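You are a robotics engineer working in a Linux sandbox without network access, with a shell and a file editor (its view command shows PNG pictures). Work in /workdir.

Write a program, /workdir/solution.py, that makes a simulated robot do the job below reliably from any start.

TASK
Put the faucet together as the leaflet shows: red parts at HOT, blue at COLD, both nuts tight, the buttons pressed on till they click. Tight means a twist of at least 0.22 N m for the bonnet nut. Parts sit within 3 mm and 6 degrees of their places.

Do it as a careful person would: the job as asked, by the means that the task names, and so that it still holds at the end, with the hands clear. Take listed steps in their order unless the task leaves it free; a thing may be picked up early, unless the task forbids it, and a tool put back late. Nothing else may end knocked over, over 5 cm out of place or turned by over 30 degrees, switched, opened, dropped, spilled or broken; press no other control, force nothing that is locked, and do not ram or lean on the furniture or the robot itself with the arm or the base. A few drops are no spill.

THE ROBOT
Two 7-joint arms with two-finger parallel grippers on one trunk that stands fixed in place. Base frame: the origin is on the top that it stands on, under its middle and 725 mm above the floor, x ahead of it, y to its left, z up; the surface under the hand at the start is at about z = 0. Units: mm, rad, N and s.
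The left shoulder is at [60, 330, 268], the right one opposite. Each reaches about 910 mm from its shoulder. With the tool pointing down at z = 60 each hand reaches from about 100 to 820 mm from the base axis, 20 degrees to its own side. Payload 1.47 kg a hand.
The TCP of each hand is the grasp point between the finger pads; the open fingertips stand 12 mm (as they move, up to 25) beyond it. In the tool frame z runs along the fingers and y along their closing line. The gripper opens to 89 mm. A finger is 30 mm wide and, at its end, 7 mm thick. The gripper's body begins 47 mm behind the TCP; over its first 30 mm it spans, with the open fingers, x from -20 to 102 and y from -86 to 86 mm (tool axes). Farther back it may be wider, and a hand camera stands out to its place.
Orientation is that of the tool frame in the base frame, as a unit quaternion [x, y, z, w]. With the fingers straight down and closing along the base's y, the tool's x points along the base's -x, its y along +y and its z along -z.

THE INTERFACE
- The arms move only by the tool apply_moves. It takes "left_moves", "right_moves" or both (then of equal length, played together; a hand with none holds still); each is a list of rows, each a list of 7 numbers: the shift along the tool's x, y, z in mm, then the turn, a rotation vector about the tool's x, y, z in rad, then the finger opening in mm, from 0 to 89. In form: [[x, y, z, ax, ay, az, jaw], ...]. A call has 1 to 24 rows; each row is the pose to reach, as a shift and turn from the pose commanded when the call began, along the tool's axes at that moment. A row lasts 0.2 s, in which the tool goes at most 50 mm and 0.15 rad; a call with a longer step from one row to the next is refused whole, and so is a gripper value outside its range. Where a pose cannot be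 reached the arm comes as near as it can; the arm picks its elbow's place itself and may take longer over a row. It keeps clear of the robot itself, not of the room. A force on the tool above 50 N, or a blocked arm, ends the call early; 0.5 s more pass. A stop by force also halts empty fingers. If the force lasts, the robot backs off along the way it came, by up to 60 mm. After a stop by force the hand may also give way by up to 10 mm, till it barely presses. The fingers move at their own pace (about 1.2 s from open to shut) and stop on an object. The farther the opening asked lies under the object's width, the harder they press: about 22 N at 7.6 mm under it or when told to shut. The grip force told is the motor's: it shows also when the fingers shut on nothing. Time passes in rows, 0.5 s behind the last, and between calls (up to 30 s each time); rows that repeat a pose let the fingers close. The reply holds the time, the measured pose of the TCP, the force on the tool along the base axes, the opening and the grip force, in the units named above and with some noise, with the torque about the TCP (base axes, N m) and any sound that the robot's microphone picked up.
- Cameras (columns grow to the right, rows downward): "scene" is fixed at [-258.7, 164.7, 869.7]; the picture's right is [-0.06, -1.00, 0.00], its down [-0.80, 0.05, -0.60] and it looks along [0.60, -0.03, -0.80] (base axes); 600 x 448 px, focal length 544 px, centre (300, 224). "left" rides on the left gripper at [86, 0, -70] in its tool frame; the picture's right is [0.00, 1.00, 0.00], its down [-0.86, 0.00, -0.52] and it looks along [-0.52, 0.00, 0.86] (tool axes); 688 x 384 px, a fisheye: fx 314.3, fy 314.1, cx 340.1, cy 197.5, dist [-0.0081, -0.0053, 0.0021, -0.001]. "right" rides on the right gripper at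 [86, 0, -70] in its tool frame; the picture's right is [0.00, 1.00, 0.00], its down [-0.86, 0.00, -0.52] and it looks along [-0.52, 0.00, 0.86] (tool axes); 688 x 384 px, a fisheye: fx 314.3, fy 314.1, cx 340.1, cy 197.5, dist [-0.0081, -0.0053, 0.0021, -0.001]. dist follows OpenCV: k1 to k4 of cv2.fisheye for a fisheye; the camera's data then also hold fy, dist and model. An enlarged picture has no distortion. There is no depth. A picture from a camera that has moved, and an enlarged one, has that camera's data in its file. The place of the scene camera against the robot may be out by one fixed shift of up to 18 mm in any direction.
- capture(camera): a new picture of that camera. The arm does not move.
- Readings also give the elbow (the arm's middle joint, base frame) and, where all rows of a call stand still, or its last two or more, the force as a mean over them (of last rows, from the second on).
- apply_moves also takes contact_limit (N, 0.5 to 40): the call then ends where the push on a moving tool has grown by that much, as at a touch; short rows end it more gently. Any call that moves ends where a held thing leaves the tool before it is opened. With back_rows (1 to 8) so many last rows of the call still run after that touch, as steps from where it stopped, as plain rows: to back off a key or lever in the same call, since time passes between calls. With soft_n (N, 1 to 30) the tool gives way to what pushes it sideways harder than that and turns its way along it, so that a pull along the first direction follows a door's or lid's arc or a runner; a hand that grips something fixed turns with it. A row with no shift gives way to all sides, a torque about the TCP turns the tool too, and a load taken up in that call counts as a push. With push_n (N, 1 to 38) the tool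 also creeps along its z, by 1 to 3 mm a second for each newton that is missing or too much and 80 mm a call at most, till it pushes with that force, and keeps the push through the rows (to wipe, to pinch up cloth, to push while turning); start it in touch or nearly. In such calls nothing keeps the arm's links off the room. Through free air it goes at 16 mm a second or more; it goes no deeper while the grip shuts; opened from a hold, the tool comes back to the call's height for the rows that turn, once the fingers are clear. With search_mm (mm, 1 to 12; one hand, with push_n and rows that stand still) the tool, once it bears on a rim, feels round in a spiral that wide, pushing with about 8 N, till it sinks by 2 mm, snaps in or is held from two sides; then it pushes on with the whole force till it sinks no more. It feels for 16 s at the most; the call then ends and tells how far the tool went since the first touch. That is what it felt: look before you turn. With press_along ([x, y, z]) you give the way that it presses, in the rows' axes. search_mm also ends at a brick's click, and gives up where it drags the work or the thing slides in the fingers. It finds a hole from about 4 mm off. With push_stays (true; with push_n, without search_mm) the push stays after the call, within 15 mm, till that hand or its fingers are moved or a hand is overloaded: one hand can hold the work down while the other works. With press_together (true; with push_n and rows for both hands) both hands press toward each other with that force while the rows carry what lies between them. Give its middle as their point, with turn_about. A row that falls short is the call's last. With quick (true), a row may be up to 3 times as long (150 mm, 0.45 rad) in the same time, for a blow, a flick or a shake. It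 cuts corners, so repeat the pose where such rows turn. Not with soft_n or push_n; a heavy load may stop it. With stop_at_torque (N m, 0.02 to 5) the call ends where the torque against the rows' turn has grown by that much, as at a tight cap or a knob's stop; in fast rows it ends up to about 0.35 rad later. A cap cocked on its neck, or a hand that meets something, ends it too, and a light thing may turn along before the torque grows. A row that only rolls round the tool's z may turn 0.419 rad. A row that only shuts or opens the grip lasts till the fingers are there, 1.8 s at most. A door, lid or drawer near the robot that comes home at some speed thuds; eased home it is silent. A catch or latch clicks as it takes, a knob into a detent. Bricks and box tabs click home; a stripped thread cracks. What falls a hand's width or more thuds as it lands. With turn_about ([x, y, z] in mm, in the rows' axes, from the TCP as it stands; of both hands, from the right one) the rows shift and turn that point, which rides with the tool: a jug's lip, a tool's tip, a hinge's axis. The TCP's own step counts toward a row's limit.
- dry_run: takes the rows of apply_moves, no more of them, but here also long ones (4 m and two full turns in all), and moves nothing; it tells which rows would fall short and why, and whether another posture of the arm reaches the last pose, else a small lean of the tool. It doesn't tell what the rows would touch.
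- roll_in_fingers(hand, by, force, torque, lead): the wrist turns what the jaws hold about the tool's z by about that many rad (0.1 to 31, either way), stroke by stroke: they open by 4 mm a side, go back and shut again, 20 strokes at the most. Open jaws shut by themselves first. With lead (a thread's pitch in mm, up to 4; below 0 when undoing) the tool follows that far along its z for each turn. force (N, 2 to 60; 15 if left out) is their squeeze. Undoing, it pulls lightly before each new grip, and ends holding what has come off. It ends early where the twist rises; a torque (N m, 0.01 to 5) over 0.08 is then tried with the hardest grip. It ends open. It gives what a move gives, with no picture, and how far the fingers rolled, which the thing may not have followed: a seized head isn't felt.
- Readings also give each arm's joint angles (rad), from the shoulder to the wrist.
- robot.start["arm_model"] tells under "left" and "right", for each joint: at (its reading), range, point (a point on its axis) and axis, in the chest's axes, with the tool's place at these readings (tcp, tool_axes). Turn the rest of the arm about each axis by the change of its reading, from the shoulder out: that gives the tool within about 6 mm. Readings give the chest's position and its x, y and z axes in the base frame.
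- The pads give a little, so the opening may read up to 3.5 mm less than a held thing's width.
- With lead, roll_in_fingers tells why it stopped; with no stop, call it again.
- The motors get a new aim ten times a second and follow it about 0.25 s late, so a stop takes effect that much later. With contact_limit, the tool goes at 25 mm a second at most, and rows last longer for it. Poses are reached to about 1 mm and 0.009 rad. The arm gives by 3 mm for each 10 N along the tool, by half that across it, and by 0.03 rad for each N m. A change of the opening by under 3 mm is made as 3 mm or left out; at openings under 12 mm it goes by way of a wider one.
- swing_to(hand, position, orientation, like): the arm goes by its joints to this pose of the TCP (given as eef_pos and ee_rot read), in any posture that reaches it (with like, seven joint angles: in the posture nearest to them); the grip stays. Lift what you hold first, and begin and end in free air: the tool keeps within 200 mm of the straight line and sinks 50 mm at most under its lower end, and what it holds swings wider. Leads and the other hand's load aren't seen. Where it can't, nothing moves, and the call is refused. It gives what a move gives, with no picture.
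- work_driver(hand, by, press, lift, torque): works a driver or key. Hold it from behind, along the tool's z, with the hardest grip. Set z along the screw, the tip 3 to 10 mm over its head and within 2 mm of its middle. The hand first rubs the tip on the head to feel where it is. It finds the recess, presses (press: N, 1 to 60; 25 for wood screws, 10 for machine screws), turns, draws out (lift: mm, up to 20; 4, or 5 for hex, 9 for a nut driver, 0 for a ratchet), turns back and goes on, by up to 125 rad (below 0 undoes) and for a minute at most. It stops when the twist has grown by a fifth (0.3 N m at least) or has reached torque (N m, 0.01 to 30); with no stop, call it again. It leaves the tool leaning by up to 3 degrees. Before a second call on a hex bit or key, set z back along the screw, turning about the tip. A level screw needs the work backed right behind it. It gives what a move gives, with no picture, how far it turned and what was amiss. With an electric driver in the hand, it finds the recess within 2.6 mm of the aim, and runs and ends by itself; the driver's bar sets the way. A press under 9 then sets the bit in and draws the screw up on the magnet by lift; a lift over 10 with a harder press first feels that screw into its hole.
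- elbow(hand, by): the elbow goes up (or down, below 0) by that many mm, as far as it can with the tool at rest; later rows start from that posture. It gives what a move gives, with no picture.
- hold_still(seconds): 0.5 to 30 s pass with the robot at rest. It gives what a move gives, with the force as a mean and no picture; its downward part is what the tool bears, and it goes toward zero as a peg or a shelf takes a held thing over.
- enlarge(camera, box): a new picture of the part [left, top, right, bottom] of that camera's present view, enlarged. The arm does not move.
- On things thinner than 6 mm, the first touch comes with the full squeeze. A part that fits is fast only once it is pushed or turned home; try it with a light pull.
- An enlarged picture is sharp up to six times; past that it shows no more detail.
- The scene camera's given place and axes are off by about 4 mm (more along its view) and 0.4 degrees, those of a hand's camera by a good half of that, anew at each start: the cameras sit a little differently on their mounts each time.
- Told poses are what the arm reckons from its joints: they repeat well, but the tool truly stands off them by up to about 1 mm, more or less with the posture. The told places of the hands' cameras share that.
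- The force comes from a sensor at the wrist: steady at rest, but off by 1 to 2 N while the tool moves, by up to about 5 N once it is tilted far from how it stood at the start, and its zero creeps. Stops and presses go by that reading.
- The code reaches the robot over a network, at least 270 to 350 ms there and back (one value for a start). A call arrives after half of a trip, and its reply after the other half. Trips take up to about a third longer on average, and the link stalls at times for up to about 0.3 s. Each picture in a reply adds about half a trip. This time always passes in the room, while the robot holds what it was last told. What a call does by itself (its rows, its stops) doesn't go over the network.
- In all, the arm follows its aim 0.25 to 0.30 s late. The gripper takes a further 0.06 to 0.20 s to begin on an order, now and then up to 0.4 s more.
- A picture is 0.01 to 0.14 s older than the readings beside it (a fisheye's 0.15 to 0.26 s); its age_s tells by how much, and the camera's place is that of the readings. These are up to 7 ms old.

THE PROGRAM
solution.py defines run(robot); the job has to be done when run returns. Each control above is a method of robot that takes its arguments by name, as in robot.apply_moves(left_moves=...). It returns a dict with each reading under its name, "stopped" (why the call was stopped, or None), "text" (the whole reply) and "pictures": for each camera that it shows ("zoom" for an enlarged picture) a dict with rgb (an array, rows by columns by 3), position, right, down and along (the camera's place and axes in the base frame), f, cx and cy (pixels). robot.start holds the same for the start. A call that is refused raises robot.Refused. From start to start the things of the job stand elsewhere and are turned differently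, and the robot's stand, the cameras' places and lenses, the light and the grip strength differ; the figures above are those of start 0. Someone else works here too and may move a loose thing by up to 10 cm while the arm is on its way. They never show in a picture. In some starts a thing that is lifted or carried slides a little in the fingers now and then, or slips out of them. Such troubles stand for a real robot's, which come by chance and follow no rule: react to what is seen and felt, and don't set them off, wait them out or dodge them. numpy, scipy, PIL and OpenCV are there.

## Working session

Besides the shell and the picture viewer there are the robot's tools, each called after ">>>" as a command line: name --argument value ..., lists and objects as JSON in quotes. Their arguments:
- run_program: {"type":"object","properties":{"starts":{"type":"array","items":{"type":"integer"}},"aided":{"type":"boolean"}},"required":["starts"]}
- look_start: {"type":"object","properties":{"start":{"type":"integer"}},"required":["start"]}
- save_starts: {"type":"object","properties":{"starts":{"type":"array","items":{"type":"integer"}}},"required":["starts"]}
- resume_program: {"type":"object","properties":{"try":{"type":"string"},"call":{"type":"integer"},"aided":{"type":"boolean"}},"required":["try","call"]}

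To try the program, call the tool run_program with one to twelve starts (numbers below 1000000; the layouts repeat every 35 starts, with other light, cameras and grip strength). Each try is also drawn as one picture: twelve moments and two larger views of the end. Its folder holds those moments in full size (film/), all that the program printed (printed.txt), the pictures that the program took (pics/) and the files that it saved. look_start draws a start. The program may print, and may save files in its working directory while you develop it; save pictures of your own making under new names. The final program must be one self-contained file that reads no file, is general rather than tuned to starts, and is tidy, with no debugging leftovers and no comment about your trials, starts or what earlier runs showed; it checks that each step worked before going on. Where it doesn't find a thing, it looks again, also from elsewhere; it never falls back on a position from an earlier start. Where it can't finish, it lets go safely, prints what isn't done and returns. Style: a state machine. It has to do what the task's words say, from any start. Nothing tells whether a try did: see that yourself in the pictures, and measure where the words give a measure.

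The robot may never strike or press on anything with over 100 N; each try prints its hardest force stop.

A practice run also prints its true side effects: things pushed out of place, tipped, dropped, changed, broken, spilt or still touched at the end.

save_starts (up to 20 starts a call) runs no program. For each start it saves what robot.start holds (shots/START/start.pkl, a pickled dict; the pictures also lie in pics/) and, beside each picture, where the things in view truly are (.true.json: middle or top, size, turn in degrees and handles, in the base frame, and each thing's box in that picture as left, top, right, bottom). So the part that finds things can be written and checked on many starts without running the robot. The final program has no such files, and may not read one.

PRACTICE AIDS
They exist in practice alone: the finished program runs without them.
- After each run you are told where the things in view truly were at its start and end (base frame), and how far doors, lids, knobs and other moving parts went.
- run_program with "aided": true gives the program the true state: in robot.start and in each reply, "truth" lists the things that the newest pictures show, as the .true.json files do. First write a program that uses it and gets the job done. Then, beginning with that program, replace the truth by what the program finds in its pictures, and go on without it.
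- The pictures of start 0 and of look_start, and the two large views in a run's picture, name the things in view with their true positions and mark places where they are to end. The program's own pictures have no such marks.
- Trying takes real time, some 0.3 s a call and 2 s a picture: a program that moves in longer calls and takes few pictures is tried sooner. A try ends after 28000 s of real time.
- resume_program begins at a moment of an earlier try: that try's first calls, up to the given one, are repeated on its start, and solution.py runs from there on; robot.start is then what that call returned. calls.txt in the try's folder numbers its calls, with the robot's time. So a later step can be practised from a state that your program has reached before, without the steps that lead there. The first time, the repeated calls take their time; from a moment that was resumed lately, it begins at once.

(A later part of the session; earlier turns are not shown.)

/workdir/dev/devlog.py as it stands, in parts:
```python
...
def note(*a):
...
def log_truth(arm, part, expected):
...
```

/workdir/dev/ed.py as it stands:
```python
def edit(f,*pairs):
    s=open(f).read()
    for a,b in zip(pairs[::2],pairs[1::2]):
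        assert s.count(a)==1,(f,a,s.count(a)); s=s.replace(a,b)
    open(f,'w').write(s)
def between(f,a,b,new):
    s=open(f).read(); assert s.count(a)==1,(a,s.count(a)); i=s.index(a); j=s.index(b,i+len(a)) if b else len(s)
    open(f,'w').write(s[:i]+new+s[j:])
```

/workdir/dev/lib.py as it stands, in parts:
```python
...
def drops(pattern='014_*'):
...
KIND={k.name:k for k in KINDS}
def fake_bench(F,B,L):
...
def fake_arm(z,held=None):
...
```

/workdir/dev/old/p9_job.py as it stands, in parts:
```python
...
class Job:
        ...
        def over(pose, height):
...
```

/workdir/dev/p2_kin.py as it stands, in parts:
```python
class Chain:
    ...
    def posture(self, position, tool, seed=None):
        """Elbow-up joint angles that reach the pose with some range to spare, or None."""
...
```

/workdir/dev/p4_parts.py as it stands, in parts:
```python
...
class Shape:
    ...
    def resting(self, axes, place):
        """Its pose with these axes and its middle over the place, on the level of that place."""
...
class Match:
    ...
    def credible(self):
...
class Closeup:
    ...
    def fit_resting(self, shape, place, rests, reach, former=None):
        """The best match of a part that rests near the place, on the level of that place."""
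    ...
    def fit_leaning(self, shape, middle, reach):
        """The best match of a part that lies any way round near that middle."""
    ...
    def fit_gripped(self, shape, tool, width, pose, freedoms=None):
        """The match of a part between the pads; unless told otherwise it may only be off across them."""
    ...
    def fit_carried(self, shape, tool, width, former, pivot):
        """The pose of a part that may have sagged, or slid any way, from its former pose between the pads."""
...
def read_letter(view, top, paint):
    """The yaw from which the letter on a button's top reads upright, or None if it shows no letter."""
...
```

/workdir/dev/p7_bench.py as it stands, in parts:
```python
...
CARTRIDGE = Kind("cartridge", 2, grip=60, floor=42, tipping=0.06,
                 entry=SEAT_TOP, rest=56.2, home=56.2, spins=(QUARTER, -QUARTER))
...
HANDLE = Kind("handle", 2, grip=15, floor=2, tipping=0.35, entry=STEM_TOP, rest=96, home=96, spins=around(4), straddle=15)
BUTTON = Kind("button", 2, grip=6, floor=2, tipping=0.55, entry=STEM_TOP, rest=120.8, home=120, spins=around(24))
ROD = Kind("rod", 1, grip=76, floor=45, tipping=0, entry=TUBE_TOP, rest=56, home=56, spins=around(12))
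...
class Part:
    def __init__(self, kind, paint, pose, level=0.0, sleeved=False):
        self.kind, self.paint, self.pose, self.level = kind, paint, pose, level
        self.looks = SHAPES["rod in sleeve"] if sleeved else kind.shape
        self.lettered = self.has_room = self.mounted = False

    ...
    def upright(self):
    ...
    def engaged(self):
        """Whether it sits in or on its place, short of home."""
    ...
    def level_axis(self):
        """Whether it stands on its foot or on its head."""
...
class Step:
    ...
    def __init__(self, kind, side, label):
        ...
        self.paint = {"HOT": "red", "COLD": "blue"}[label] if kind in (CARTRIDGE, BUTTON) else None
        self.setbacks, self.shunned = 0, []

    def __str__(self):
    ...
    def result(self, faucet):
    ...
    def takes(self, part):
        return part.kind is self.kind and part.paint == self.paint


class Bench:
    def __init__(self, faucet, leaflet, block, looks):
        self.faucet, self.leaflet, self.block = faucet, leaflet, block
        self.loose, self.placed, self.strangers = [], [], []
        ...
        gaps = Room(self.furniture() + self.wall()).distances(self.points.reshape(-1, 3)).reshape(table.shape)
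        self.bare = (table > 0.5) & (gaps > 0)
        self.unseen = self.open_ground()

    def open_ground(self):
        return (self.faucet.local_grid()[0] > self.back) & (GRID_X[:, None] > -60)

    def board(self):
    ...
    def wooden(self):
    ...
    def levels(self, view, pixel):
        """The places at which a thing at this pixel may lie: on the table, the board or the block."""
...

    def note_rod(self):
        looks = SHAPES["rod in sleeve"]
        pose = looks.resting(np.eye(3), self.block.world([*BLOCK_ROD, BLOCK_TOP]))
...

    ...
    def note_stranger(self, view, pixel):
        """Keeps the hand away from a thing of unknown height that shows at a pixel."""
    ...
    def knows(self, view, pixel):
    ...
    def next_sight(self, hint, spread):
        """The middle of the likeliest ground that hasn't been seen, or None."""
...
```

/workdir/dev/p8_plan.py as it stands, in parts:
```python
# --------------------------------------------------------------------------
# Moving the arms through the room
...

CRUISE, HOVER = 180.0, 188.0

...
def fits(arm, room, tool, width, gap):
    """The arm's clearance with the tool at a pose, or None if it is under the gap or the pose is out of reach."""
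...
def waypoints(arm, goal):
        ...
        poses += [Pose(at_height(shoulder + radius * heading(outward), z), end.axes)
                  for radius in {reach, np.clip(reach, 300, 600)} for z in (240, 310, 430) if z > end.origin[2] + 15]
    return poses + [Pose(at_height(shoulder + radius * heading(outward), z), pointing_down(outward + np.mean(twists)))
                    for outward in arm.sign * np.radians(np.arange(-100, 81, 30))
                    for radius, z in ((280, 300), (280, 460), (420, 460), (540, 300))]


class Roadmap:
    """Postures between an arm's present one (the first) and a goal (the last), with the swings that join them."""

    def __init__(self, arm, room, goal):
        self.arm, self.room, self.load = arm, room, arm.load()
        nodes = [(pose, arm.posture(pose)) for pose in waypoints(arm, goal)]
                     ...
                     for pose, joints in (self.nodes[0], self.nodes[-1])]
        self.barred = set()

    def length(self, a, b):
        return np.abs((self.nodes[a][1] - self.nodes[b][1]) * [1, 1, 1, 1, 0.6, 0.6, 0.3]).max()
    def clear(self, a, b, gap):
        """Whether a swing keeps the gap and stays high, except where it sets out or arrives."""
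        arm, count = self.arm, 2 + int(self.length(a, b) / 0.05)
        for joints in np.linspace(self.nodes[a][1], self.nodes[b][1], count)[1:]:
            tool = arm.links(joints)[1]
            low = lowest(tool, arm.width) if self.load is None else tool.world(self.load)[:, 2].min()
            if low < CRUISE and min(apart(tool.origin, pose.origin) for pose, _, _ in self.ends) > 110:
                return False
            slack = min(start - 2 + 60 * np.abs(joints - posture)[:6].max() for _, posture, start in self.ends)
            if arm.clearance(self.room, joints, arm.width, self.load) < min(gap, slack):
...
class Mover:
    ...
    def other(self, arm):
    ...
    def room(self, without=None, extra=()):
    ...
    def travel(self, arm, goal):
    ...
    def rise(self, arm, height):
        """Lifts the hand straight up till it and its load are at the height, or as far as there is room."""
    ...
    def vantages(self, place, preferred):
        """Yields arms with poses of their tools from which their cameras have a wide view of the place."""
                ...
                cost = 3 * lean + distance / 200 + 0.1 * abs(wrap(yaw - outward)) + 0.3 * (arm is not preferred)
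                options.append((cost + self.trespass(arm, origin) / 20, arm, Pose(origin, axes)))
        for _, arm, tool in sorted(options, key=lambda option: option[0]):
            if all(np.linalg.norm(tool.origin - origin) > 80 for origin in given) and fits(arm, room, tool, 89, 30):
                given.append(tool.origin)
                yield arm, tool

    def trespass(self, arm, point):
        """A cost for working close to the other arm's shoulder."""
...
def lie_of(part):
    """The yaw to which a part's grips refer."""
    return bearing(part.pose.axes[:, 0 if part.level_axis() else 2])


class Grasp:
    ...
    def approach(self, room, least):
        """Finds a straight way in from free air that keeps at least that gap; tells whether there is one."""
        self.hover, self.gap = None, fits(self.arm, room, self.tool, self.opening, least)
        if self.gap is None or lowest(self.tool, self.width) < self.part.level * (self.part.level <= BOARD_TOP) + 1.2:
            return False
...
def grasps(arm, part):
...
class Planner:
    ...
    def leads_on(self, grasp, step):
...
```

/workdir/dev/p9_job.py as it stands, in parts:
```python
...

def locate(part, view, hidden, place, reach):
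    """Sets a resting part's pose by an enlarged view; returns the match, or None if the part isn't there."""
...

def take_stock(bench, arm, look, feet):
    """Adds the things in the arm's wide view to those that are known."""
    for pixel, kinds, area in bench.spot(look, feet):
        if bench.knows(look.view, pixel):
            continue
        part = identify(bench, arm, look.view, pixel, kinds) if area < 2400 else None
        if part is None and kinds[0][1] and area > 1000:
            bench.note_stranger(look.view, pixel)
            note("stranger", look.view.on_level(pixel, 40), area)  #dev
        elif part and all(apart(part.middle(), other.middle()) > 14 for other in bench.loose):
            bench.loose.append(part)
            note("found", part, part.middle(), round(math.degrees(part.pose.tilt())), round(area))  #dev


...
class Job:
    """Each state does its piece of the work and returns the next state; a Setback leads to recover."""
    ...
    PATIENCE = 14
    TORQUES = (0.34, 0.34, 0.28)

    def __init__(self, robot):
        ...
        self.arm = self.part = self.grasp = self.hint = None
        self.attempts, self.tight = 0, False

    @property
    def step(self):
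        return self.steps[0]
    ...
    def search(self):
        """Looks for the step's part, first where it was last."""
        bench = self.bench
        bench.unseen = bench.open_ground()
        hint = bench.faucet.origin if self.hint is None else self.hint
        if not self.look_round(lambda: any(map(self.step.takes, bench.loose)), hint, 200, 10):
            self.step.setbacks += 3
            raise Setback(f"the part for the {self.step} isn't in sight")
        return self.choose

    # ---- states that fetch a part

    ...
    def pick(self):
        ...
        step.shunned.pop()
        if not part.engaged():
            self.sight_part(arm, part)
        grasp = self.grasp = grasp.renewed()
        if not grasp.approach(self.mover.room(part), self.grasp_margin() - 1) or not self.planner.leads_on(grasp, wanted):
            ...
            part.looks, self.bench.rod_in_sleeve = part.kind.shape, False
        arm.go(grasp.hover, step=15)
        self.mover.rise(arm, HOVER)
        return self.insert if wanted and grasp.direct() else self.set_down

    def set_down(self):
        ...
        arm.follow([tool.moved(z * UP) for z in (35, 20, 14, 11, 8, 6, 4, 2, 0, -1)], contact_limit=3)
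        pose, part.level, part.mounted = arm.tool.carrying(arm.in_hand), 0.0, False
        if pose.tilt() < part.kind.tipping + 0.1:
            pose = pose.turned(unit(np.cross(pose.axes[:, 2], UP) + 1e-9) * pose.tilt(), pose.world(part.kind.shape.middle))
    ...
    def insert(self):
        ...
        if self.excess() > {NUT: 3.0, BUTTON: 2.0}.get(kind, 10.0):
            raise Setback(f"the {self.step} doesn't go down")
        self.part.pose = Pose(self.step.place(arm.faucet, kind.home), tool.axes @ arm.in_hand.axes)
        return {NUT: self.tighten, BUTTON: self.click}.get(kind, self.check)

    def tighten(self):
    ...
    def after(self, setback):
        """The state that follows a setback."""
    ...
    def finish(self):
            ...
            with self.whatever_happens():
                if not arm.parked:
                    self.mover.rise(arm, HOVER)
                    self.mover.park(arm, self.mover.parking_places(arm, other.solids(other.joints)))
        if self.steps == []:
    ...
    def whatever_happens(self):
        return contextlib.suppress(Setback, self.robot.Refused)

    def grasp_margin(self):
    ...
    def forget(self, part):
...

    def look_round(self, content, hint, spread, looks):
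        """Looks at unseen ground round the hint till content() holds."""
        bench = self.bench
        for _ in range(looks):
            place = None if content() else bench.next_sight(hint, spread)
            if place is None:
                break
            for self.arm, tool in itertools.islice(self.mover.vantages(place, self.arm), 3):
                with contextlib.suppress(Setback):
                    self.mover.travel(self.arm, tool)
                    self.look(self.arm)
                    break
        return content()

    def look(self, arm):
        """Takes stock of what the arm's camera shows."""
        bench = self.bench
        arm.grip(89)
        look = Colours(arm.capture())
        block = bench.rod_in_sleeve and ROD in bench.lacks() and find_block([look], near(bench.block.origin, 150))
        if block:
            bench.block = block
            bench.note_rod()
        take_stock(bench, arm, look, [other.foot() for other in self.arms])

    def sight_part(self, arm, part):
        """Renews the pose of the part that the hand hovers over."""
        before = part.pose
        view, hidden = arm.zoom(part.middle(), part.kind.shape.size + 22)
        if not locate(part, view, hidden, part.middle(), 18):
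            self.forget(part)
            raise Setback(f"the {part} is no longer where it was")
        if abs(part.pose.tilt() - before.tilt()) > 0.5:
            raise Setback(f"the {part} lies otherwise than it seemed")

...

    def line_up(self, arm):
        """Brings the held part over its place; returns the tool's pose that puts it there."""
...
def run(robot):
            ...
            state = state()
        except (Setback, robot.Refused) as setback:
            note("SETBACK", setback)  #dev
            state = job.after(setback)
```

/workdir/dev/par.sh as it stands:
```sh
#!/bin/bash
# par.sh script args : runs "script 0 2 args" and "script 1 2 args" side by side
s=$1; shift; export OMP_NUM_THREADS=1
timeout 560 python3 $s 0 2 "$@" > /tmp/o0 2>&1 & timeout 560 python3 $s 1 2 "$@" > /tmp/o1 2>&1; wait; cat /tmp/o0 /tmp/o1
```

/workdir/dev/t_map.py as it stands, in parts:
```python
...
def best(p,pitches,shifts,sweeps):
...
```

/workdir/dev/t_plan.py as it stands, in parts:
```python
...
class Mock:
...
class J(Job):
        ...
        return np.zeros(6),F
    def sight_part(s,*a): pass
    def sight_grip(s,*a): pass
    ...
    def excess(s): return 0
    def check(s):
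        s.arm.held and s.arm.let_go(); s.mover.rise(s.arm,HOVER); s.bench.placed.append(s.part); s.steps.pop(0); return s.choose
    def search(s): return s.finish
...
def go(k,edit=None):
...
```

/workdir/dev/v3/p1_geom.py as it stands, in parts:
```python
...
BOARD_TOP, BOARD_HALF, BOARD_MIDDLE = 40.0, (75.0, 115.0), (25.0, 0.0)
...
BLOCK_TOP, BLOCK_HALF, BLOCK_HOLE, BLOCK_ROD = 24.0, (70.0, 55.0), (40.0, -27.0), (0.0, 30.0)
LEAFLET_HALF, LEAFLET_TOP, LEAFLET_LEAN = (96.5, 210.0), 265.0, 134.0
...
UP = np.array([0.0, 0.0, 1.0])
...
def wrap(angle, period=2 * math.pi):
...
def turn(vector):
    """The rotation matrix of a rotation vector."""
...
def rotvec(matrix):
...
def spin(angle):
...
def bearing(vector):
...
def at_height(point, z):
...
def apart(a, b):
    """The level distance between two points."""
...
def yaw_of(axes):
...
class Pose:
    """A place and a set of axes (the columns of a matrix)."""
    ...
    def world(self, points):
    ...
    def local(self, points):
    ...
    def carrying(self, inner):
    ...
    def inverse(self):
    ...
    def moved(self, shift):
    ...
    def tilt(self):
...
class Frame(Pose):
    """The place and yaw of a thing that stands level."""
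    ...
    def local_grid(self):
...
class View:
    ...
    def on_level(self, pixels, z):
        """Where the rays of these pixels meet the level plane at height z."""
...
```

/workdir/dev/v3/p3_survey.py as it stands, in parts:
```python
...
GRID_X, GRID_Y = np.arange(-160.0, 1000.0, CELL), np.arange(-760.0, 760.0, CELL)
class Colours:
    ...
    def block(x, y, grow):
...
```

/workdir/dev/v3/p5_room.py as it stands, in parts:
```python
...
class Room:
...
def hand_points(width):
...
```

```bash
cd /workdir/dev; cat > e1.py <<'EOF'
from ed import *
between('p9_job.py','def locate(','def take_stock(','''def locate(part, closeup, place, reach):
    """Sets the pose of a part that lies near the place; returns the match, or None if it isn't there."""
    shape, place = part.looks, at_height(place, part.ground)
    match = closeup.fit_resting(shape, place, shape.rests[shape is ROD.shape:], reach, part.pose)
    note("locate", part, match)  #dev
    part.level = part.ground
    if match.support < 0.8 and match.filled > 0 and shape is part.kind.shape:
        leaning = closeup.fit_leaning(shape, place + 15 * UP, reach)
        foot = leaning.pose.world(shape.points)[:, 2].min()
        note("  leaning", leaning, foot)  #dev
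        if leaning.credible() and leaning.support > max(0.8, match.support + 0.15) and -10 < foot - part.ground < 20:
            match = leaning
            if foot < part.ground + 8:
                sight = match.pose.world(shape.middle) - closeup.view.position
                match.pose = match.pose.moved(sight * (part.ground - foot) / sight[2])
            else:
                part.level = foot
    if not match.credible():
        return None
    part.pose = match.pose
    if part.kind is BUTTON and part.level_axis():
        middle = part.middle()
        yaw = read_letter(closeup.view, middle + BUTTON.shape.middle, part.paint)
        part.lettered = yaw is not None
        axes = spin(yaw) if part.lettered else turn([0.0, math.pi, 0.0])
        part.pose = BUTTON.shape.resting(axes, at_height(middle, part.level))
    return match


def identify(bench, arm, places, kinds, reach, support=0.0):
    """Adds the part of one of these kinds that lies near one of the places; tells whether there is one."""
    size = max(kind.shape.size for kind, _ in kinds)
    closeup = bench.closeup(arm, places[0] + 10 * UP, reach + max(size, 37), kinds[0][1])
    found = []
    for (kind, paint), place in itertools.product(kinds, places):
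        part = Part(kind, paint, None, place[2])
        match = locate(part, closeup, place, reach)
        if match and match.support > support and bench.bears(part):
            found.append((match.score + 0.01 * kind.shape.size, part))
    if found:
        part = max(found, key=lambda item: item[0])[1]
        if all(np.linalg.norm(part.middle() - other.middle()) > 14 for other in bench.loose):
            bench.loose.append(part)
            note("found", part, part.middle(), round(math.degrees(part.pose.tilt())))  #dev
    return bool(found)


''')
between('p9_job.py','def take_stock(','# ------','''def take_stock(bench, arm, look, feet):
    """Adds the things in the arm's wide view to those that are known."""
    for pixel, kinds, area in bench.spot(look, feet):
        places = bench.levels(look.view, pixel)
        if bench.knows(look.view, pixel) or not places:
            continue
        known = area < 2400 and identify(bench, arm, places, kinds, 45 if kinds[0][0] is ROD else 25)
        if not known and kinds[0][1] and area > 1000:
            bench.note_stranger(look.view, pixel)
            note("stranger", look.view.on_level(pixel, 40), area)  #dev


''')
edit('p7_bench.py','''    def __init__(self, kind, paint, pose, level=0.0, sleeved=False):
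        self.kind, self.paint, self.pose, self.level = kind, paint, pose, level
''','''    """Ground is the height of the top that a part lies over, and level that of its own lowest point."""

    def __init__(self, kind, paint, pose, ground=0.0, sleeved=False):
        self.kind, self.paint, self.pose, self.ground, self.level = kind, paint, pose, ground, ground
''','''        self.bare = (table > 0.5) & (gaps > 0)
        self.unseen = self.open_ground()

    def open_ground(self):
        return (self.faucet.local_grid()[0] > self.back) & (GRID_X[:, None] > -60)
''','''        self.bare = (table > 0.5) & (gaps > 0)
        self.open_ground = (gaps > 8) & (GRID_X[:, None] > -60)
        self.unseen = self.open_ground.copy()
''','''    def note_rod(self):
''','''    def bears(self, part):
        """Whether the part lies on the top that it is taken to lie on, and not inside the wood."""
        middle = part.middle()
        if part.ground == 0:
            return Room(self.wooden()).distances([middle])[0] > -4
        return Room(self.wooden()).distances([at_height(middle, part.ground - 8)])[0] < 4

    def tops(self):
        """Spots that cover the top of the board, and spots that cover that of the block."""
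        return ([self.faucet.world([x, y, BOARD_TOP]) for x in (62, -12) for y in (0, 76, -76)],
                [self.block.world([x, 0, BLOCK_TOP]) for x in (35, -35)])

    def note_rod(self):
''')
edit('p8_plan.py','CRUISE, HOVER = 180.0, 188.0','CRUISE, HOVER = 180.0, 150.0',
'''                  for radius in {reach, np.clip(reach, 300, 600)} for z in (240, 310, 430) if z > end.origin[2] + 15]
''','''                  for radius in {reach, np.clip(reach, 300, 600)} for z in (240, 310, 430) if z > end.origin[2] + 15]
        poses += [end.moved(z * UP) for z in (45, 90) if arm.held and end.origin[2] + z < 225]
''',
'''        """Whether a swing keeps the gap and stays high, except where it sets out or arrives."""
        arm, count = self.arm, 2 + int(self.length(a, b) / 0.05)
        for joints in np.linspace(self.nodes[a][1], self.nodes[b][1], count)[1:]:
            tool = arm.links(joints)[1]
            low = lowest(tool, arm.width) if self.load is None else tool.world(self.load)[:, 2].min()
            if low < CRUISE and min(apart(tool.origin, pose.origin) for pose, _, _ in self.ends) > 110:
                return False
''','''        """Whether a swing keeps the gap, and stays high outside the lane."""
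        arm, count = self.arm, 2 + int(self.length(a, b) / 0.05)
        for joints in np.linspace(self.nodes[a][1], self.nodes[b][1], count)[1:]:
            tool = arm.links(joints)[1]
            in_lane = np.linalg.norm(self.lane - tool.origin[:2], axis=1).min() < 110
            if self.lowest(tool) < (self.floor if in_lane else CRUISE):
                return False
''','''        self.barred = set()

''','''        self.lane = np.linspace(arm.tool.origin[:2], goal.origin[:2], 20 if arm.held else 2)
        self.floor = min(50, self.lowest(arm.tool) - 5, self.lowest(goal) - 5)
        self.barred = set()

    def lowest(self, tool):
        hand = lowest(tool, self.arm.width)
        return hand if self.load is None else min(hand, tool.world(self.load)[:, 2].min())

''','''    """Postures between an arm's present one (the first) and a goal (the last), with the swings that join them."""
''','''    """Postures between an arm's present one (the first) and a goal (the last), with the swings that join them.

    The lane is where the hand may be low: at both ends and, with a part in it, straight between them."""
''',
'''                options.append((cost + self.trespass(arm, origin) / 20, arm, Pose(origin, axes)))
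        for _, arm, tool in sorted(options, key=lambda option: option[0]):
            if all(np.linalg.norm(tool.origin - origin) > 80 for origin in given) and fits(arm, room, tool, 89, 30):
                given.append(tool.origin)
''','''                options.append((cost + self.trespass(arm, origin) / 20, arm, Pose(origin, axes)))
        for _, arm, tool in sorted(options, key=lambda option: option[0]):
            eye = tool.world(arm.mount.origin)
            if all(np.linalg.norm(eye - other) > 120 for other in given) and fits(arm, room, tool, 89, 30):
                given.append(eye)
''',
'''    return bearing(part.pose.axes[:, 0 if part.level_axis() else 2])
''','''    x, y, z = part.pose.axes.T
    if part.level_axis():
        return bearing(x)
    return bearing(min(x, y, key=lambda arm: abs(arm[2])) if part.kind is HANDLE and abs(z[2]) > 0.7 else z)
''','''part.level * (self.part.level <= BOARD_TOP) + 1.2''','''part.ground + 1.2''')
edit('p9_job.py','TORQUES = (0.34, 0.34, 0.28)','TORQUES = (0.34, 0.34, 0.34, 0.28)',
'''        self.attempts, self.tight = 0, False

    @property''','''        self.attempts, self.tight = 0, False
        self.troubles = (Setback, robot.Refused, ValueError, cv2.error)

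    @property''',
'''        bench = self.bench
        bench.unseen = bench.open_ground()
        hint = bench.faucet.origin if self.hint is None else self.hint
        if not self.look_round(lambda: any(map(self.step.takes, bench.loose)), hint, 200, 10):
            self.step.setbacks += 3
            raise Setback(f"the part for the {self.step} isn't in sight")
        return self.choose
''','''        bench = self.bench
        bench.unseen = bench.open_ground.copy()
        hint = bench.faucet.origin if self.hint is None else self.hint
        if self.look_round(self.in_stock, hint, 200, 2) or self.comb() or self.look_round(self.in_stock, hint, 250, 14):
            return self.choose
        self.step.setbacks += 3
        self.step.searches += 1
        raise Setback(f"the part for the {self.step} isn't in sight")
''',
'''        if not part.engaged():
            self.sight_part(arm, part)
''','''        if not part.mounted:
            self.sight_part(grasp)
''','''        arm.go(grasp.hover, step=15)
        self.mover.rise(arm, HOVER)
''','''        arm.go(grasp.hover, step=15)
''',
'''        pose, part.level, part.mounted = arm.tool.carrying(arm.in_hand), 0.0, False
''','''        pose, part.ground, part.level, part.mounted = arm.tool.carrying(arm.in_hand), 0.0, 0.0, False
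''',
'''            raise Setback(f"the {self.step} doesn't go down")
''','''            raise Setback(f"the {self.step} doesn't go down")
        if kind is ROD and self.excess() < -2.5 and self.attempts < 3:
            raise Setback("the rod has missed its tube")
''',
'''        self.mover.rise(arm, HOVER)
        if excess is None or''','''        self.mover.rise(arm, CRUISE + 8)
        if excess is None or''',
'''                if not arm.parked:
                    self.mover.rise(arm, HOVER)
''','''                if not arm.parked:
                    self.mover.rise(arm, CRUISE + 8)
''','''        return contextlib.suppress(Setback, self.robot.Refused)
''','''        return contextlib.suppress(*self.troubles)

    def in_stock(self):
        return any(map(self.step.takes, self.bench.loose))
''','''        except (Setback, robot.Refused) as setback:
''','''        except job.troubles as setback:
            if not isinstance(setback, (Setback, robot.Refused)): note(__import__("traceback").format_exc())  #dev
''')
between('p9_job.py','    def look_round(','    def look(','''    def look_round(self, content, hint, spread, looks):
        """Looks at unseen ground round the hint till content() holds."""
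        for _ in range(looks):
            place = None if content() else self.bench.next_sight(hint, spread)
            if place is None:
                break
            next(self.looks_at(place, self.step.searches, 3), None)
        return content()

    def looks_at(self, place, first, count):
        """Looks at the place from one vantage after the other, yielding after each look."""
        for self.arm, tool in itertools.islice(self.mover.vantages(place, self.arm), first, first + count):
            try:
                self.mover.travel(self.arm, tool)
            except Setback:
                continue
            self.look(self.arm)
            yield self.arm

    def comb(self):
        """Goes over the wooden tops, where pale parts don't stand out in a wide view."""
        kinds = [(self.step.kind, self.step.paint)]
        for spots, views in zip(self.bench.tops(), (3, 1)):
            for arm in self.looks_at(np.mean(spots, 0), self.step.searches, views):
                for spot in spots:
                    if self.in_stock() or identify(self.bench, arm, [spot], kinds, 48, support=0.7) and self.in_stock():
                        return True
        return False

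''')
between('p9_job.py','    def sight_part(','    def line_up(','''    def sight_part(self, grasp):
        """Renews the pose of the part that the hand hovers over."""
        part, before = grasp.part, grasp.part.pose
        closeup = self.bench.closeup(grasp.arm, part.middle(), part.kind.shape.size + 22, part.paint)
        if locate(part, closeup, part.middle(), 18):
            if abs(part.pose.tilt() - before.tilt()) > 0.5 and not self.step.shuns(part):
                self.step.shunned.append(grasp)
                raise Setback(f"the {part} lies otherwise than it seemed")
        elif not self.step.shuns(part):
            self.step.shunned.append(grasp)
            self.forget(part)
            raise Setback(f"the {part} is no longer where it was")

    def sight_grip(self, arm):
        """Sees how the part has come to sit in the fingers, before it is lifted."""
        shape, expected = arm.held.looks, arm.tool.carrying(arm.in_hand)
        closeup = self.bench.closeup(arm, expected.world(shape.middle), shape.size + 14, arm.held.paint)
        match = closeup.fit_gripped(shape, arm.tool, arm.width, expected)
        note("gripped", match.support, (match.pose.origin - expected.origin) @ arm.tool.axes)  #dev
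        if match.support > 0.55:
            arm.in_hand = arm.tool.inverse().carrying(match.pose)

    def inspect(self, arm):
        """Sees whether the part has slid in the fingers, and how."""
        part, former = arm.held, arm.tool.carrying(arm.in_hand)
        shape, pivot = part.kind.shape, former.world(part.kind.grip * UP)
        closeup = self.bench.closeup(arm, former.world(shape.middle), shape.size + 14, part.paint)
        part.pose = closeup.fit_carried(shape, arm.tool, arm.width, former, pivot)
        log_truth(arm, part, part.pose)  #dev
        note("carried", (part.pose.world(part.kind.grip * UP) - pivot) @ arm.tool.axes, np.degrees(rotvec(part.pose.axes @ former.axes.T) @ arm.tool.axes))  #dev
        arm.in_hand = arm.tool.inverse().carrying(part.pose)

''')
edit('p7_bench.py','''        self.setbacks, self.shunned = 0, []
''','''        self.setbacks, self.searches, self.shunned = 0, 0, []
''','''        return part.kind is self.kind and part.paint == self.paint
''','''        return part.kind is self.kind and part.paint == self.paint

    def shuns(self, part):
        """Whether an earlier go at this spot has failed, and the part has been found there anew since."""
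        return any(grasp.part is not part and apart(grasp.part.middle(), part.middle()) < 8 for grasp in self.shunned)
''')
edit('t_plan.py','s.mover.rise(s.arm,HOVER)','s.mover.rise(s.arm,CRUISE+8)')
EOF
python3 e1.py; export OMP_NUM_THREADS=1; (timeout 500 python3 t_plan.py 0 2 4 6 8 10 12 14 16 18 > /tmp/o0 2>&1 &  timeout 500 python3 t_plan.py 1 3 5 7 9 11 13 15 17 19 > /tmp/o1 2>&1; wait); cat /tmp/o0 /tmp/o1 | cut -c1-220
```

```text
The faucet is put together.
0 Rc(25) Lc p-20 s-11(16) Lc(92) Ln(44) Ln(16) Lh p8 s-11(8) Lh(84) Rh p30 s0(11) Rh(39) Lb(64) Lb(14) Lr(25) sim 513 swings 58 cpu 8 
The faucet is put together.
2 Rb p8 s0(8) Rc(24) Rc(36) Rn(69) Rn(35) Rh(86) Rh(21) Rb(61) Rb(21) Rr(25) sim 463 swings 49 cpu 6 
The faucet is put together.
4 Rc(24) Rc(46) Rn(102) Rn(95) Rh(33) Rh p-15 s0(25) Rh(53) Rb(41) Rb(40) Rr(25) sim 453 swings 47 cpu 9 
The faucet is put together.
6 Lc(5) Lc(30) Rn(27) Ln(2) Rh(25) Rh(26) Rb(9) Rb(105) Rr(25) sim 450 swings 46 cpu 8 
The faucet is put together.
8 Lc(78) Lc(54) Ln(21) Ln p-8 s11(8) Ln(67) Lh(23) Lh(55) Lb(21) Lb(96) Lr(25) sim 465 swings 49 cpu 8 
The faucet is put together.
10 Lc(35) Lc(5) Rn(31) Rn(41) Rh(29) Rh(7) Rb(27) Rb(82) Rr(25) sim 436 swings 45 cpu 7 
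The faucet is put together.
12 Rc(35) Lc(5) Rn(70) Rn(82) Rh(24) Rh p30 s0(57) Rh(67) Rb(34) Lb(51) Lr(25) sim 453 swings 48 cpu 8 
The faucet is put together.
14 Rc(31) Rc(39) Rn(40) Rn(52) Rh(93) Rh p8 s0(21) Rh(91) Rb(19) Rb(71) Rr(25) sim 449 swings 45 cpu 7 
The faucet is put together.
16 Rb p0 s7(5) Rc(44) Rc(7) Rn(44) Rn(81) Rh(103) Rh p-30 s0(12) Rh(63) Rb(86) Rb(79) Rr(25) sim 475 swings 48 cpu 9 
The faucet is put together.
18 Lc(30) Lc(21) Ln(14) Ln(5) Lh(60) Rh(32) Rb(15) Rb(31) Lr(25) sim 458 swings 47 cpu 12 
The faucet is put together.
1 Rc(3) Rc(44) Rn(24) Rn(16) Rh(8) Rh(2) Rb(2) Rb(25) Lr(25) sim 436 swings 44 cpu 6 
The faucet is put together.
3 Rc(10) Lc(40) Rn(24) Rn(88) Rh(34) Rh p-15 s0(18) Rh(62) Rb(13) Rb(102) Rr(25) sim 461 swings 48 cpu 5 
The faucet is put together.
5 Rc(6) Lc(25) Rn(71) Rn(25) Rh(28) Rh(8) Rb(38) Rb(95) Rr(25) sim 453 swings 48 cpu 5 
The faucet is put together.
7 Rc(30) Rc(38) Rn(5) Ln(5) Lh(51) Rh(55) Lb(83) Lb(19) Lr(25) sim 453 swings 45 cpu 6 
The faucet is put together.
9 Lc(43) Lc(30) Ln(5) Rn p-30 s-7(6) Rn(38) Rh(17) Rh(9) Rb(11) Rb(26) Lr(25) sim 468 swings 53 cpu 9 
The faucet is put together.
11 Lc(83) Lc(20) Ln(31) Ln(29) Lh(13) Lh p8 s0(10) Lh(61) Lb(23) Lb(71) Lr(25) sim 454 swings 47 cpu 6 
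The faucet is put together.
13 Lc(26) Lc(20) Ln(21) Rn(23) Rh(14) Rh(4) Rb(11) Rb(32) Lr(25) sim 448 swings 46 cpu 7 
The faucet is put together.
15 Lc(22) Lc(94) Ln(26) Rn(38) Rh(27) Rh(55) Rb(24) Lb(95) Lr(25) sim 443 swings 47 cpu 8 
The faucet is put together.
17 Rc(45) Rc(26) Rn(9) Rn(36) Rh(35) Rh(44) Rb(26) Rb(68) Lr(25) sim 440 swings 45 cpu 8 
The faucet is put together.
19 Lc(34) Lc(17) Ln(18) Ln p-30 s-11(15) Ln(70) Lh(38) Lh p8 s-11(9) Lh(40) Lb(46) Lb(36) Lr(25) sim 477 swings 48 cpu 9 
```

```bash
cd /workdir/dev; cat > e1.py <<'EOF'
from ed import *
edit('p9_job.py','''            if abs(part.pose.tilt() - before.tilt()) > 0.5 and not self.step.shuns(part):
''','''            if abs(part.pose.tilt() - before.tilt()) > 0.5:
''')
EOF
python3 e1.py
cat > t_mdrop.py <<'EOF'
# mock planner on the drop dataset: the dropped part, as fitted, must get to its place
from t_plan import *
class JD(J):
    def survey(s):
        st=J.survey(s); e=s.e; b=s.bench; F=b.faucet
        # put the part at the same place relative to the faucet
        rel=e['F'].inverse().carrying(e['pose']); pose=F.carrying(rel); kind=KIND[e['kind']]
        i=[n for n,x in enumerate(s.steps) if x.kind is kind and x.paint==(e['paint'] if kind in(CARTRIDGE,BUTTON) else None)]
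        i=i[e['i']%len(i)]
        for x in s.steps[:i]:
            b.placed.append(x.result(F)); b.loose.remove([p for p in b.loose if x.takes(p)][0])
        s.steps=s.steps[i:i+1]; b.loose=[p for p in b.loose if not s.step.takes(p) and apart(p.middle(),pose.world(kind.shape.middle))>50]
        p=Part(kind,s.step.paint,pose,e['ground']); p.level=e['level']; p.lettered=e['lettered']; b.loose.append(p)
        for a in s.arms: a.faucet=F
        b.rod_in_sleeve=False
        return s.choose
    def set_down(s):
        r=Job.set_down(s); p=s.part; s.out.append('->t%.0f'%math.degrees(p.pose.tilt())); p.lettered=p.kind is BUTTON and p.upright(); return r
    def search(s):
        if s.step.setbacks<5: s.bench.loose.append(s.lost); return s.choose
        return s.finish
    def forget(s,p): s.lost=p; Job.forget(s,p)
if not os.path.exists('/tmp/fitted.pkl'):
    out=[]
    for e in drops():
        if not e['z']: continue
        b=fake_bench(e['F'],e['B'],e['L']); c=e['centre']; l=e['F'].local(c); kind=KIND[e['kind']]
        if c[2]>50 and abs(abs(l[1])-51)<3 and abs(l[0])<7: continue
        cu=b.closeup(fake_arm(e['z']),c,62,e['paint']); p=Part(kind,e['paint'],None,40 if c[2]>40 else 0)
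        m=locate(p,cu,c+[5,-5,0],25)
        if not m: print('not located',e['tag']); continue
        if np.linalg.norm(p.middle()-c)>3.5 or abs(math.degrees(p.pose.tilt())-e['truth']['tilt'])>8: print('off',e['tag'],p.middle()-c,math.degrees(p.pose.tilt()),e['truth']['tilt'])
        out.append(dict(tag=e['tag'],kind=e['kind'],paint=e['paint'],i=e['i'],k=e['k'],F=(e['F'].origin,e['F'].yaw),pose=(p.pose.origin,p.pose.axes),ground=p.ground,level=p.level,lettered=p.lettered))
    pickle.dump(out,open('/tmp/fitted.pkl','wb')); sys.exit()
import io
E=pickle.load(open('/tmp/fitted.pkl','rb'))
if sys.argv[3:]: E=[e for e in E if e['tag'].split()[0] in sys.argv[3:]]
for e in E[int(sys.argv[1])::int(sys.argv[2])]:
    e['F']=Frame(*e['F']); e['pose']=Pose(*e['pose']); k=e['k']%35
    t=time.time(); r=Mock(k); j=JD(r); j.k=k; j.e=e; j.out=[]; r.job=j; st=j.survey; buf=io.StringIO()
    with contextlib.redirect_stdout(buf):
        while st:
            try: st=st()
            except Setback as x: j.out.append('[%s]'%str(x)[:22]); st=j.after(x)
    print('%-15s'%e['tag'],'OK  ' if j.steps==[] else 'FAIL',e['F'].local(e['pose'].world(KIND[e['kind']].shape.middle)).round(0),'t%.0f'%math.degrees(e['pose'].tilt()),' '.join(j.out),'cpu %.0f'%(time.time()-t),r.bad or '',flush=True)
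EOF
rm -f /tmp/fitted.pkl; OMP_NUM_THREADS=1 timeout 300 python3 t_mdrop.py; ./par.sh t_mdrop.py | sort -k2,2 -s | cut -c1-250
```

```text
not located 35.0 cartridge
not located 37.2 nut
off 38.1 rod [ 0.83  4.51 -0.07] 86.0 86
off 41.6 cartridge [ 4.07 -0.78 -0.07] 100.9962462310754 102
off 43.3 rod [ 4.95 -0.42 -0.07] 86.0 86
not located 45.0 nut
not located 45.8 rod
off 48.2 cartridge [-1.1  -2.   -8.28] 87.03665067649648 90
off 48.7 nut [ 2.32 -2.77  0.15] 0.0 0
off 51.2 handle [-2.44  5.34  0.  ] 0.0 0
not located 51.6 cartridge
not located 54.2 rod
36.2 button     OK   [  -9. -265.    6.] t180 Lb p-15 s0(49) ->t99 Lb p0 s11(62) ->t0 Lb(53) cpu 5 
36.4 button     OK   [-192.  248.    9.] t90 Rb p-10 s11(50) ->t0 Rb(62) cpu 5 
37.6 button     OK   [-52. 241.   6.] t0 Rb(36) cpu 4 
38.2 button     OK   [-38. 224.   9.] t90 Rb p10 s11(10) ->t0 Rb(86) cpu 4 
38.4 button     OK   [-79. -37.   6.] t180 Rb p5 s11(3) ->t180 Rb p-15 s0(70) ->t99 Lb p0 s11(39) ->t0 Lb(67) cpu 8 
40.0 button     OK   [82. 38. 46.] t0 Lb(2) cpu 4 
41.7 button     OK   [-91. 118.   6.] t180 Rb p-15 s0(14) ->t99 Rb p0 s11(65) ->t0 Rb(59) cpu 6 
43.5 button     OK   [  9. 258.   6.] t0 Lb(86) cpu 4 
45.5 button     OK   [-172.  139.    6.] t180 Rb p5 s11(6) ->t180 Rb p-15 s0(81) ->t99 Rb p0 s11(43) ->t0 Rb(92) cpu 8 
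47.1 button     OK   [-71. 144.   6.] t180 Lb p-15 s0(23) ->t99 Lb p0 s11(68) ->t0 Lb(78) cpu 6 
51.1 button     OK   [-32. 482.   9.] t90 Rb p0 s11(56) ->t0 Rb(91) cpu 4 
38.3 cartridge  OK   [191.  11.  15.] t81 Rc p0 s0(46) ->t0 Rc(101) cpu 4 
41.6 cartridge  OK   [-165. -201.   12.] t101 Rc p-20 s-11(25) [there is no clear way ] Lc p-25 s-11(24) ->t0 Lc(36) cpu 11 
45.1 cartridge  OK   [171. -61.  15.] t79 Rc p20 s6(11) ->t79 Rc p0 s0(49) ->t0 Rc(86) cpu 5 
47.0 cartridge  OK   [  26. -138.   16.] t87 Lc p0 s-11(3) ->t87 Rc p-5 s0(49) ->t0 Rc(78) cpu 5 [('unreach', array([ 405.5 , -236.96,   61.46])), ('unreach', array([ 405.5 , -236.96,   61.46]))]
48.2 cartridge  OK   [59. 87. 56.] t87 Rc p-20 s-11(9) ->t0 Lc(69) cpu 9 
36.1 cartridge  OK   [111. 101.  15.] t79 Lc p0 s11(6) ->t0 Lc(76) cpu 4 
36.7 cartridge  OK   [-42. -24.  74.] t0 Lc(9) cpu 4 
37.4 cartridge  OK   [ -98. -173.   12.] t102 Lc p0 s0(21) ->t102 Lc p0 s0(33) ->t102 Lc p0 s0(33) ->t102 Lc p0 s0(33) ->t102 Lc p0 s0(33) ->t102 Lc p0 s0(33) ->t102 Lc p-15 s-6(-0) ->t102 Rc p-20 s-11(54) ->t0 Rc(43) cpu 20 
40.3 cartridge  OK   [ 187. -150.   15.] t81 Rc p25 s-6(10) ->t0 Lc(86) cpu 4 
41.5 cartridge  OK   [ 45. 143.  15.] t86 Rc p0 s11(7) ->t86 Rc p-5 s0(50) ->t0 Rc(90) cpu 4 
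43.1 cartridge  OK   [ 66. -70.  55.] t80 Lc p-5 s-11(2) ->t0 Lc(77) cpu 4 
43.7 cartridge  OK   [ -4. 109.  56.] t79 Lc p0 s0(14) ->t0 Lc(88) cpu 4 
45.7 cartridge  OK   [-160.  237.   15.] t79 Rc p-10 s6(15) ->t0 Rc(102) cpu 5 
48.3 cartridge  FAIL [142. -17.  15.] t79 Rc p-25 s11(6) ->t79 Lc p-15 s0(46) [there is no clear way ] Lc p-15 s0(46) [there is no clear way ] Lc p-15 s0(46) [there is no clear way ] Lc p-15 s0(46) [there is no clear way ] Lc p-15 s0(46) [there is no
51.5 cartridge  FAIL [-148.   41.   12.] t101 [there is no way to gri] [there is no way to gri] [there is no way to gri] [there is no way to gri] [there is no way to gri] cpu 5 
54.3 cartridge  OK   [ 55. 150.  34.] t0 Rc(16) cpu 4 
36.0 handle     OK   [24. 94. 54.] t14 Lh p0 s6(11) ->t0 Rh(39) cpu 5 
36.6 handle     OK   [-49. 145.  12.] t0 Lh(16) cpu 8 
37.3 handle     OK   [126. 106.  12.] t0 Rh(10) cpu 4 
38.5 handle     FAIL [-96.  48.  12.] t0 [there is no way to gri] [there is no way to gri] [there is no way to gri] [there is no way to gri] [there is no way to gri] cpu 5 
40.6 handle     OK   [  17. -157.   12.] t0 Rh(3) cpu 4 
41.1 handle     FAIL [134.  37.  12.] t180 [there is no way to gri] [there is no way to gri] [there is no way to gri] [there is no way to gri] [there is no way to gri] cpu 7 
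41.4 handle     OK   [-140.   23.   12.] t180 Lh p-25 s-6(6) ->t99 Lh p-30 s6(14) ->t0 Lh(31) cpu 6 
43.0 handle     OK   [  84. -256.   12.] t0 Lh p0 s-11(3) ->t0 Lh(67) cpu 4 
43.4 handle     OK   [-54. 166.  12.] t0 Rh(27) cpu 4 
45.4 handle     OK   [-131.   41.   12.] t0 Lh(18) cpu 4 
48.4 handle     OK   [ 20. 184.  12.] t0 Lh(36) cpu 4 
51.2 handle     OK   [155. 460.  12.] t0 Rh(85) cpu 4 
54.0 handle     OK   [-114.  157.   12.] t180 Rh p-20 s-6(16) ->t90 Lh p-25 s6(24) ->t0 Lh(65) cpu 6 
37.1 handle     FAIL [-118.  191.   12.] t180 [there is no way to gri] [there is no way to gri] [there is no way to gri] [there is no way to gri] [there is no way to gri] cpu 6 
38.0 handle     OK   [42. 18. 59.] t149 Lh p15 s11(2) ->t99 Rh p-35 s11(34) ->t0 Rh(60) cpu 5 
40.5 handle     OK   [-173. -161.   12.] t0 Lh p8 s11(7) ->t0 Lh(17) cpu 5 
45.3 handle     OK   [  87. -157.   12.] t0 Lh(17) cpu 4 
48.5 handle     OK   [-88. 172.  12.] t0 Lh(38) cpu 9 
51.3 handle     FAIL [111.  29.  12.] t180 [there is no way to gri] [there is no way to gri] [there is no way to gri] [there is no way to gri] [there is no way to gri] cpu 6 
54.5 handle     OK   [-109.  166.   12.] t180 Rh p-20 s0(20) ->t90 Lh p-25 s6(24) ->t0 Lh(65) cpu 6 
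36.8 nut        OK   [-151.   28.   18.] t41 Rn p35 s-11(5) ->t0 Rn(19) cpu 8 
37.7 nut        OK   [-102.   17.    7.] t180 Rn p10 s11(4) ->t180 Rn p-20 s0(45) ->t90 Rn p-5 s6(36) ->t0 Rn(43) cpu 8 
38.7 nut        OK   [119. 137.   7.] t0 Rn(25) cpu 4 
40.4 nut        OK   [133. 126.   7.] t0 Rn(12) cpu 4 
43.2 nut        OK   [-76. 194.   7.] t180 Ln p-20 s0(28) ->t90 Ln p-5 s6(78) ->t0 Ln(77) cpu 15 
43.6 nut        OK   [-128.  -84.    7.] t180 Rn p-10 s11(12) ->t99 Rn p0 s0(38) ->t0 Rn(41) cpu 7 
45.6 nut        OK   [114. 267.   7.] t180 Rn p-20 s0(60) ->t90 Rn p-5 s6(89) ->t0 Rn(89) cpu 6 
48.0 nut        OK   [49. 86. 47.] t0 Ln(4) cpu 4 
48.7 nut        OK   [ 351. -126.    7.] t0 Ln p-15 s-11(67) ->t0 Ln(104) cpu 5 
51.4 nut        OK   [ 30. 212.   7.] t0 Rn(52) cpu 4 
54.4 nut        OK   [173.  -2.   7.] t180 Ln p-20 s0(34) ->t90 Ln p-5 s6(52) ->t0 Ln(70) cpu 7 [('unreach', array([394.31, 441.5 ,  28.2 ])), ('unreach', array([394.31, 441.5 ,  28.2 ]))]
54.6 nut        OK   [ 92. 367.   7.] t180 Rn p-20 s0(26) ->t90 Ln p-5 s6(56) ->t0 Ln(70) cpu 7 
36.5 nut        OK   [176.  98.   7.] t180 Ln p-20 s0(22) ->t90 Ln p-5 s6(52) ->t0 Ln(76) cpu 6 
38.6 nut        OK   [ 21. 297.   7.] t180 Rn p-20 s0(69) ->t90 Rn p-5 s6(43) ->t0 Rn(71) cpu 6 
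41.2 nut        OK   [ 31. 168.   7.] t0 Rn(29) cpu 4 
47.3 nut        OK   [ 71. 205.   7.] t0 Rn(55) cpu 4 
37.5 rod        FAIL [-135.   -1.    5.] t86 [there is no way to gri] [there is no way to gri] [there is no way to gri] [there is no way to gri] [there is no way to gri] cpu 5 
38.1 rod        FAIL [-82. -63.   5.] t86 [there is no way to gri] [there is no way to gri] [there is no way to gri] [there is no way to gri] [there is no way to gri] cpu 5 
40.1 rod        FAIL [-94.  42.   5.] t86 Rr p15 s6(18) ->t86 Rr p0 s0(87) ->t86 Rr p0 s0(87) ->t86 Rr p0 s0(87) ->t86 Rr p0 s0(87) ->t86 Rr p0 s0(87) ->t86 Rr p0 s0(87) ->t86 Rr p0 s0(87) ->t86 Rr p0 s0(87) ->t86 Rr p0 s0(87) ->t86 Rr p0 s0(87) ->t8
47.2 rod        OK   [-66. -75.   5.] t86 [there is no way to gri] [there is no way to gri] [there is no way to gri] Rr p0 s11(0) ->t86 Lr p10 s6(22) ->t86 Lr(10) cpu 7 
36.3 rod        OK   [  10. -264.    5.] t86 Lr(12) cpu 4 
41.0 rod        FAIL [  -6. -389.    5.] t86 Rr p0 s-6(11) [there is no clear way ] Rr p0 s-6(11) [there is no clear way ] Rr p0 s-6(11) [there is no clear way ] Rr p0 s-6(11) [there is no clear way ] Rr p0 s-6(11) [there is no clear way ] Rr p0 s-6(
43.3 rod        OK   [ -95. -319.    5.] t86 Lr p0 s11(5) ->t86 Lr(77) cpu 5 
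48.1 rod        FAIL [-126.  -87.    5.] t86 [there is no way to gri] [there is no way to gri] [there is no way to gri] [there is no way to gri] [there is no way to gri] cpu 5 
```

```bash
cd /workdir/dev; python3 - <<'EOF'
s=open('t_mdrop.py').read()
a,b=s.split("if not os.path.exists('/tmp/fitted.pkl'):")
open('mdrop.py','w').write(a+'''
def setup(tag):
    e=[e for e in pickle.load(open('/tmp/fitted.pkl','rb')) if e['tag'].split()[0]==tag][0]
    e['F']=Frame(*e['F']); e['pose']=Pose(*e['pose']); k=e['k']%35
    r=Mock(k); j=JD(r); j.k=k; j.e=e; j.out=[]; r.job=j; j.survey(); return j,j.bench.loose[-1]
''')
open('t_mdrop.py','w').write("from mdrop import *\nif not os.path.exists('/tmp/fitted.pkl'):"+b)
EOF
cat > t1.py <<'EOF'
from mdrop import *
import collections
for tag in sys.argv[1:]:
    j,p=setup(tag); room=j.mover.room(p); F=j.bench.faucet; C=collections.Counter(); best=[]
    print(tag,p,'F',F.origin,round(math.degrees(F.yaw)),'rel',F.local(p.middle()),'lie',round(math.degrees(wrap(lie_of(p)-F.yaw))),'leaflet',F.local(j.bench.leaflet.world([LEAFLET_HALF[0],0,0])),round(math.degrees(wrap(j.bench.leaflet.yaw-F.yaw))),'block',F.local(j.bench.block.origin))
    for arm in j.arms:
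        for g in grasps(arm,p):
            P=g.tool.world(hand_points(round(g.opening))); d=room.distances(P); i=np.argmin(d)
            why='hand' if d[i]<1.5 else 'reach' if arm.posture(g.tool) is None else 'arm' if fits(arm,room,g.tool,g.opening,1.5) is None else 'approach' if not g.approach(room,1.5) else 'leads' if not j.planner.leads_on(g,j.step) else 'ok'
            C[arm.name,why]+=1
            if arm.name=='left': best.append((d[i],round(math.degrees(wrap(yaw_of(g.tool.axes)-F.yaw))),round(math.degrees(g.pitch)),g.shift,hand_points(round(g.opening))[i],F.local(P[i]).round(0),why))
    print('  ',dict(C))
    for b in sorted(best,key=lambda b:-b[0])[:3]: print('    ',*b)
EOF
OMP_NUM_THREADS=1 timeout 500 python3 t1.py 51.5 38.5 41.1 37.1 51.3 37.5 38.1 48.1 47.2
```

```text
51.5 blue cartridge F [ 376. -192.    0.] 224 rel [-147.52   41.44   11.93] lie 73 leaflet [-163.71   -2.02    0.  ] 2 block [ 119.75 -215.73    0.  ]
   {('left', 'hand'): 258, ('right', 'hand'): 258}
     -3.2096598 73 -10 11 [-10.   -61.85 -47.54] [-196.   96.   77.] hand
     -3.2096598 -107 10 -11 [ 10.    61.85 -47.54] [-196.   96.   77.] hand
     -3.5069003 73 -30 -6 [-10. -26.  16.] [-168.   64.   22.] hand
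38.5 handle F [ 444. -120.    0.] 226 rel [-95.76  48.31  12.  ] lie 137 leaflet [-131.16   -2.32    0.  ] -10 block [  46.95 -227.13    0.  ]
   {('left', 'hand'): 152, ('right', 'hand'): 152}
     -7.4190826 -43 8 11 [-15.    40.5   18.82] [-125.   21.    5.] hand
     -7.4772563 -43 15 11 [-54.  22. -82.] [-158.   77.   92.] hand
     -7.9239426 137 30 -7 [-15.    40.5  -11.18] [-43.  54.  30.] hand
41.1 handle F [ 336. -156.    0.] 226 rel [134.47  37.07  12.  ] lie -51 leaflet [-195.87  104.42    0.  ] -1 block [ -21.81 -276.85    0.  ]
   {('left', 'hand'): 253, ('left', 'leads'): 3, ('right', 'hand'): 253, ('right', 'reach'): 3}
     5.1763916 39 -15 11 [-15.   -40.5   18.82] [106.  66.  12.] leads
     4.622566 39 -10 11 [-10.   -48.5    9.82] [106.  76.  17.] leads
     3.897026 39 -5 11 [-10.   -48.5    9.82] [105.  76.  15.] leads
37.1 handle F [ 444. -116.    0.] 226 rel [-117.98  191.44   12.  ] lie 19 leaflet [-152.19  -46.88    0.  ] -12 block [ 143.21 -223.15    0.  ]
   {('left', 'hand'): 256, ('right', 'hand'): 256}
     -5.416321 109 -15 11 [-15.   -40.5   18.82] [-155.  175.   12.] hand
     -6.6343536 -71 15 -11 [ 27.  52. -47.] [-168.  177.   79.] hand
     -7.1721563 19 -15 11 [-15.    33.5   18.82] [-110.  159.   12.] hand
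51.3 handle F [ 376. -192.    0.] 224 rel [111.27  29.2   12.  ] lie -45 leaflet [-163.71   -2.02    0.  ] 2 block [ 119.75 -215.73    0.  ]
   {('left', 'hand'): 256, ('right', 'hand'): 256}
     -20.651506 -45 -15 11 [-10.    48.5    9.82] [80. -8. 19.] hand
     -20.651506 135 15 -11 [ 10.   -48.5    9.82] [80. -8. 19.] hand
     -20.888302 45 -15 11 [-15.   -40.5   18.82] [80. 55. 12.] hand
37.5 rod F [ 444. -116.    0.] 226 rel [-134.94   -0.54    4.93] lie -95 leaflet [-152.19  -46.88    0.  ] -12 block [ 143.21 -223.15    0.  ]
   {('left', 'hand'): 180, ('right', 'hand'): 180}
     -10.134705 -5 -5 11 [-15.  -51.5  12.3] [-134.   51.    7.] hand
     -11.366058 -5 5 11 [-15.  -51.5  12.3] [-134.   51.    4.] hand
     -11.407223 -5 0 11 [-15.  -51.5  12.3] [-134.   51.    4.] hand
38.1 rod F [ 444. -120.    0.] 226 rel [-81.88 -63.     4.93] lie 54 leaflet [-131.16   -2.32    0.  ] -10 block [  46.95 -227.13    0.  ]
   {('left', 'hand'): 180, ('right', 'hand'): 180}
     -2.4542007 -36 5 -11 [ 10.  -59.5   3.3] [-49. -14.  15.] hand
     -3.1935577 -36 0 -11 [ 10.  -59.5  -8.7] [-48. -14.  25.] hand
     -4.6504517 -36 -5 -11 [ 10.  -59.5  -8.7] [-46. -15.  26.] hand
48.1 rod F [372.  48.   0.] 134 rel [-126.46  -86.82    4.93] lie -139 leaflet [-168.15  -81.91    0.  ] 4 block [   9.9  -243.11    0.  ]
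   {('left', 'hand'): 180, ('right', 'hand'): 180}
     -9.422313 131 45 11 [ 15.  -51.5  12.3] [-177. -107.   25.] hand
     -10.154272 41 -10 11 [-15.   -19.5   24.85] [-170.  -98.    7.] hand
     -10.244941 -49 -5 11 [-15.   51.5  12.3] [-168. -117.    7.] hand
47.2 rod F [400.  28.   0.] 268 rel [-66.08 -74.64   4.93] lie 106 leaflet [-207.21  -12.08    0.  ] 2 block [ 139.6  -215.26    0.  ]
   {('left', 'hand'): 180, ('right', 'hand'): 180}
     0.28575134 -164 -5 11 [-15.  -44.5  12.3] [ -50. -116.    7.] hand
     0.24453735 -164 0 11 [-15.  -44.5 -17.7] [ -50. -116.   34.] hand
     -0.4730606 -164 5 11 [-15.  -44.5 -17.7] [ -47. -116.   34.] hand
```

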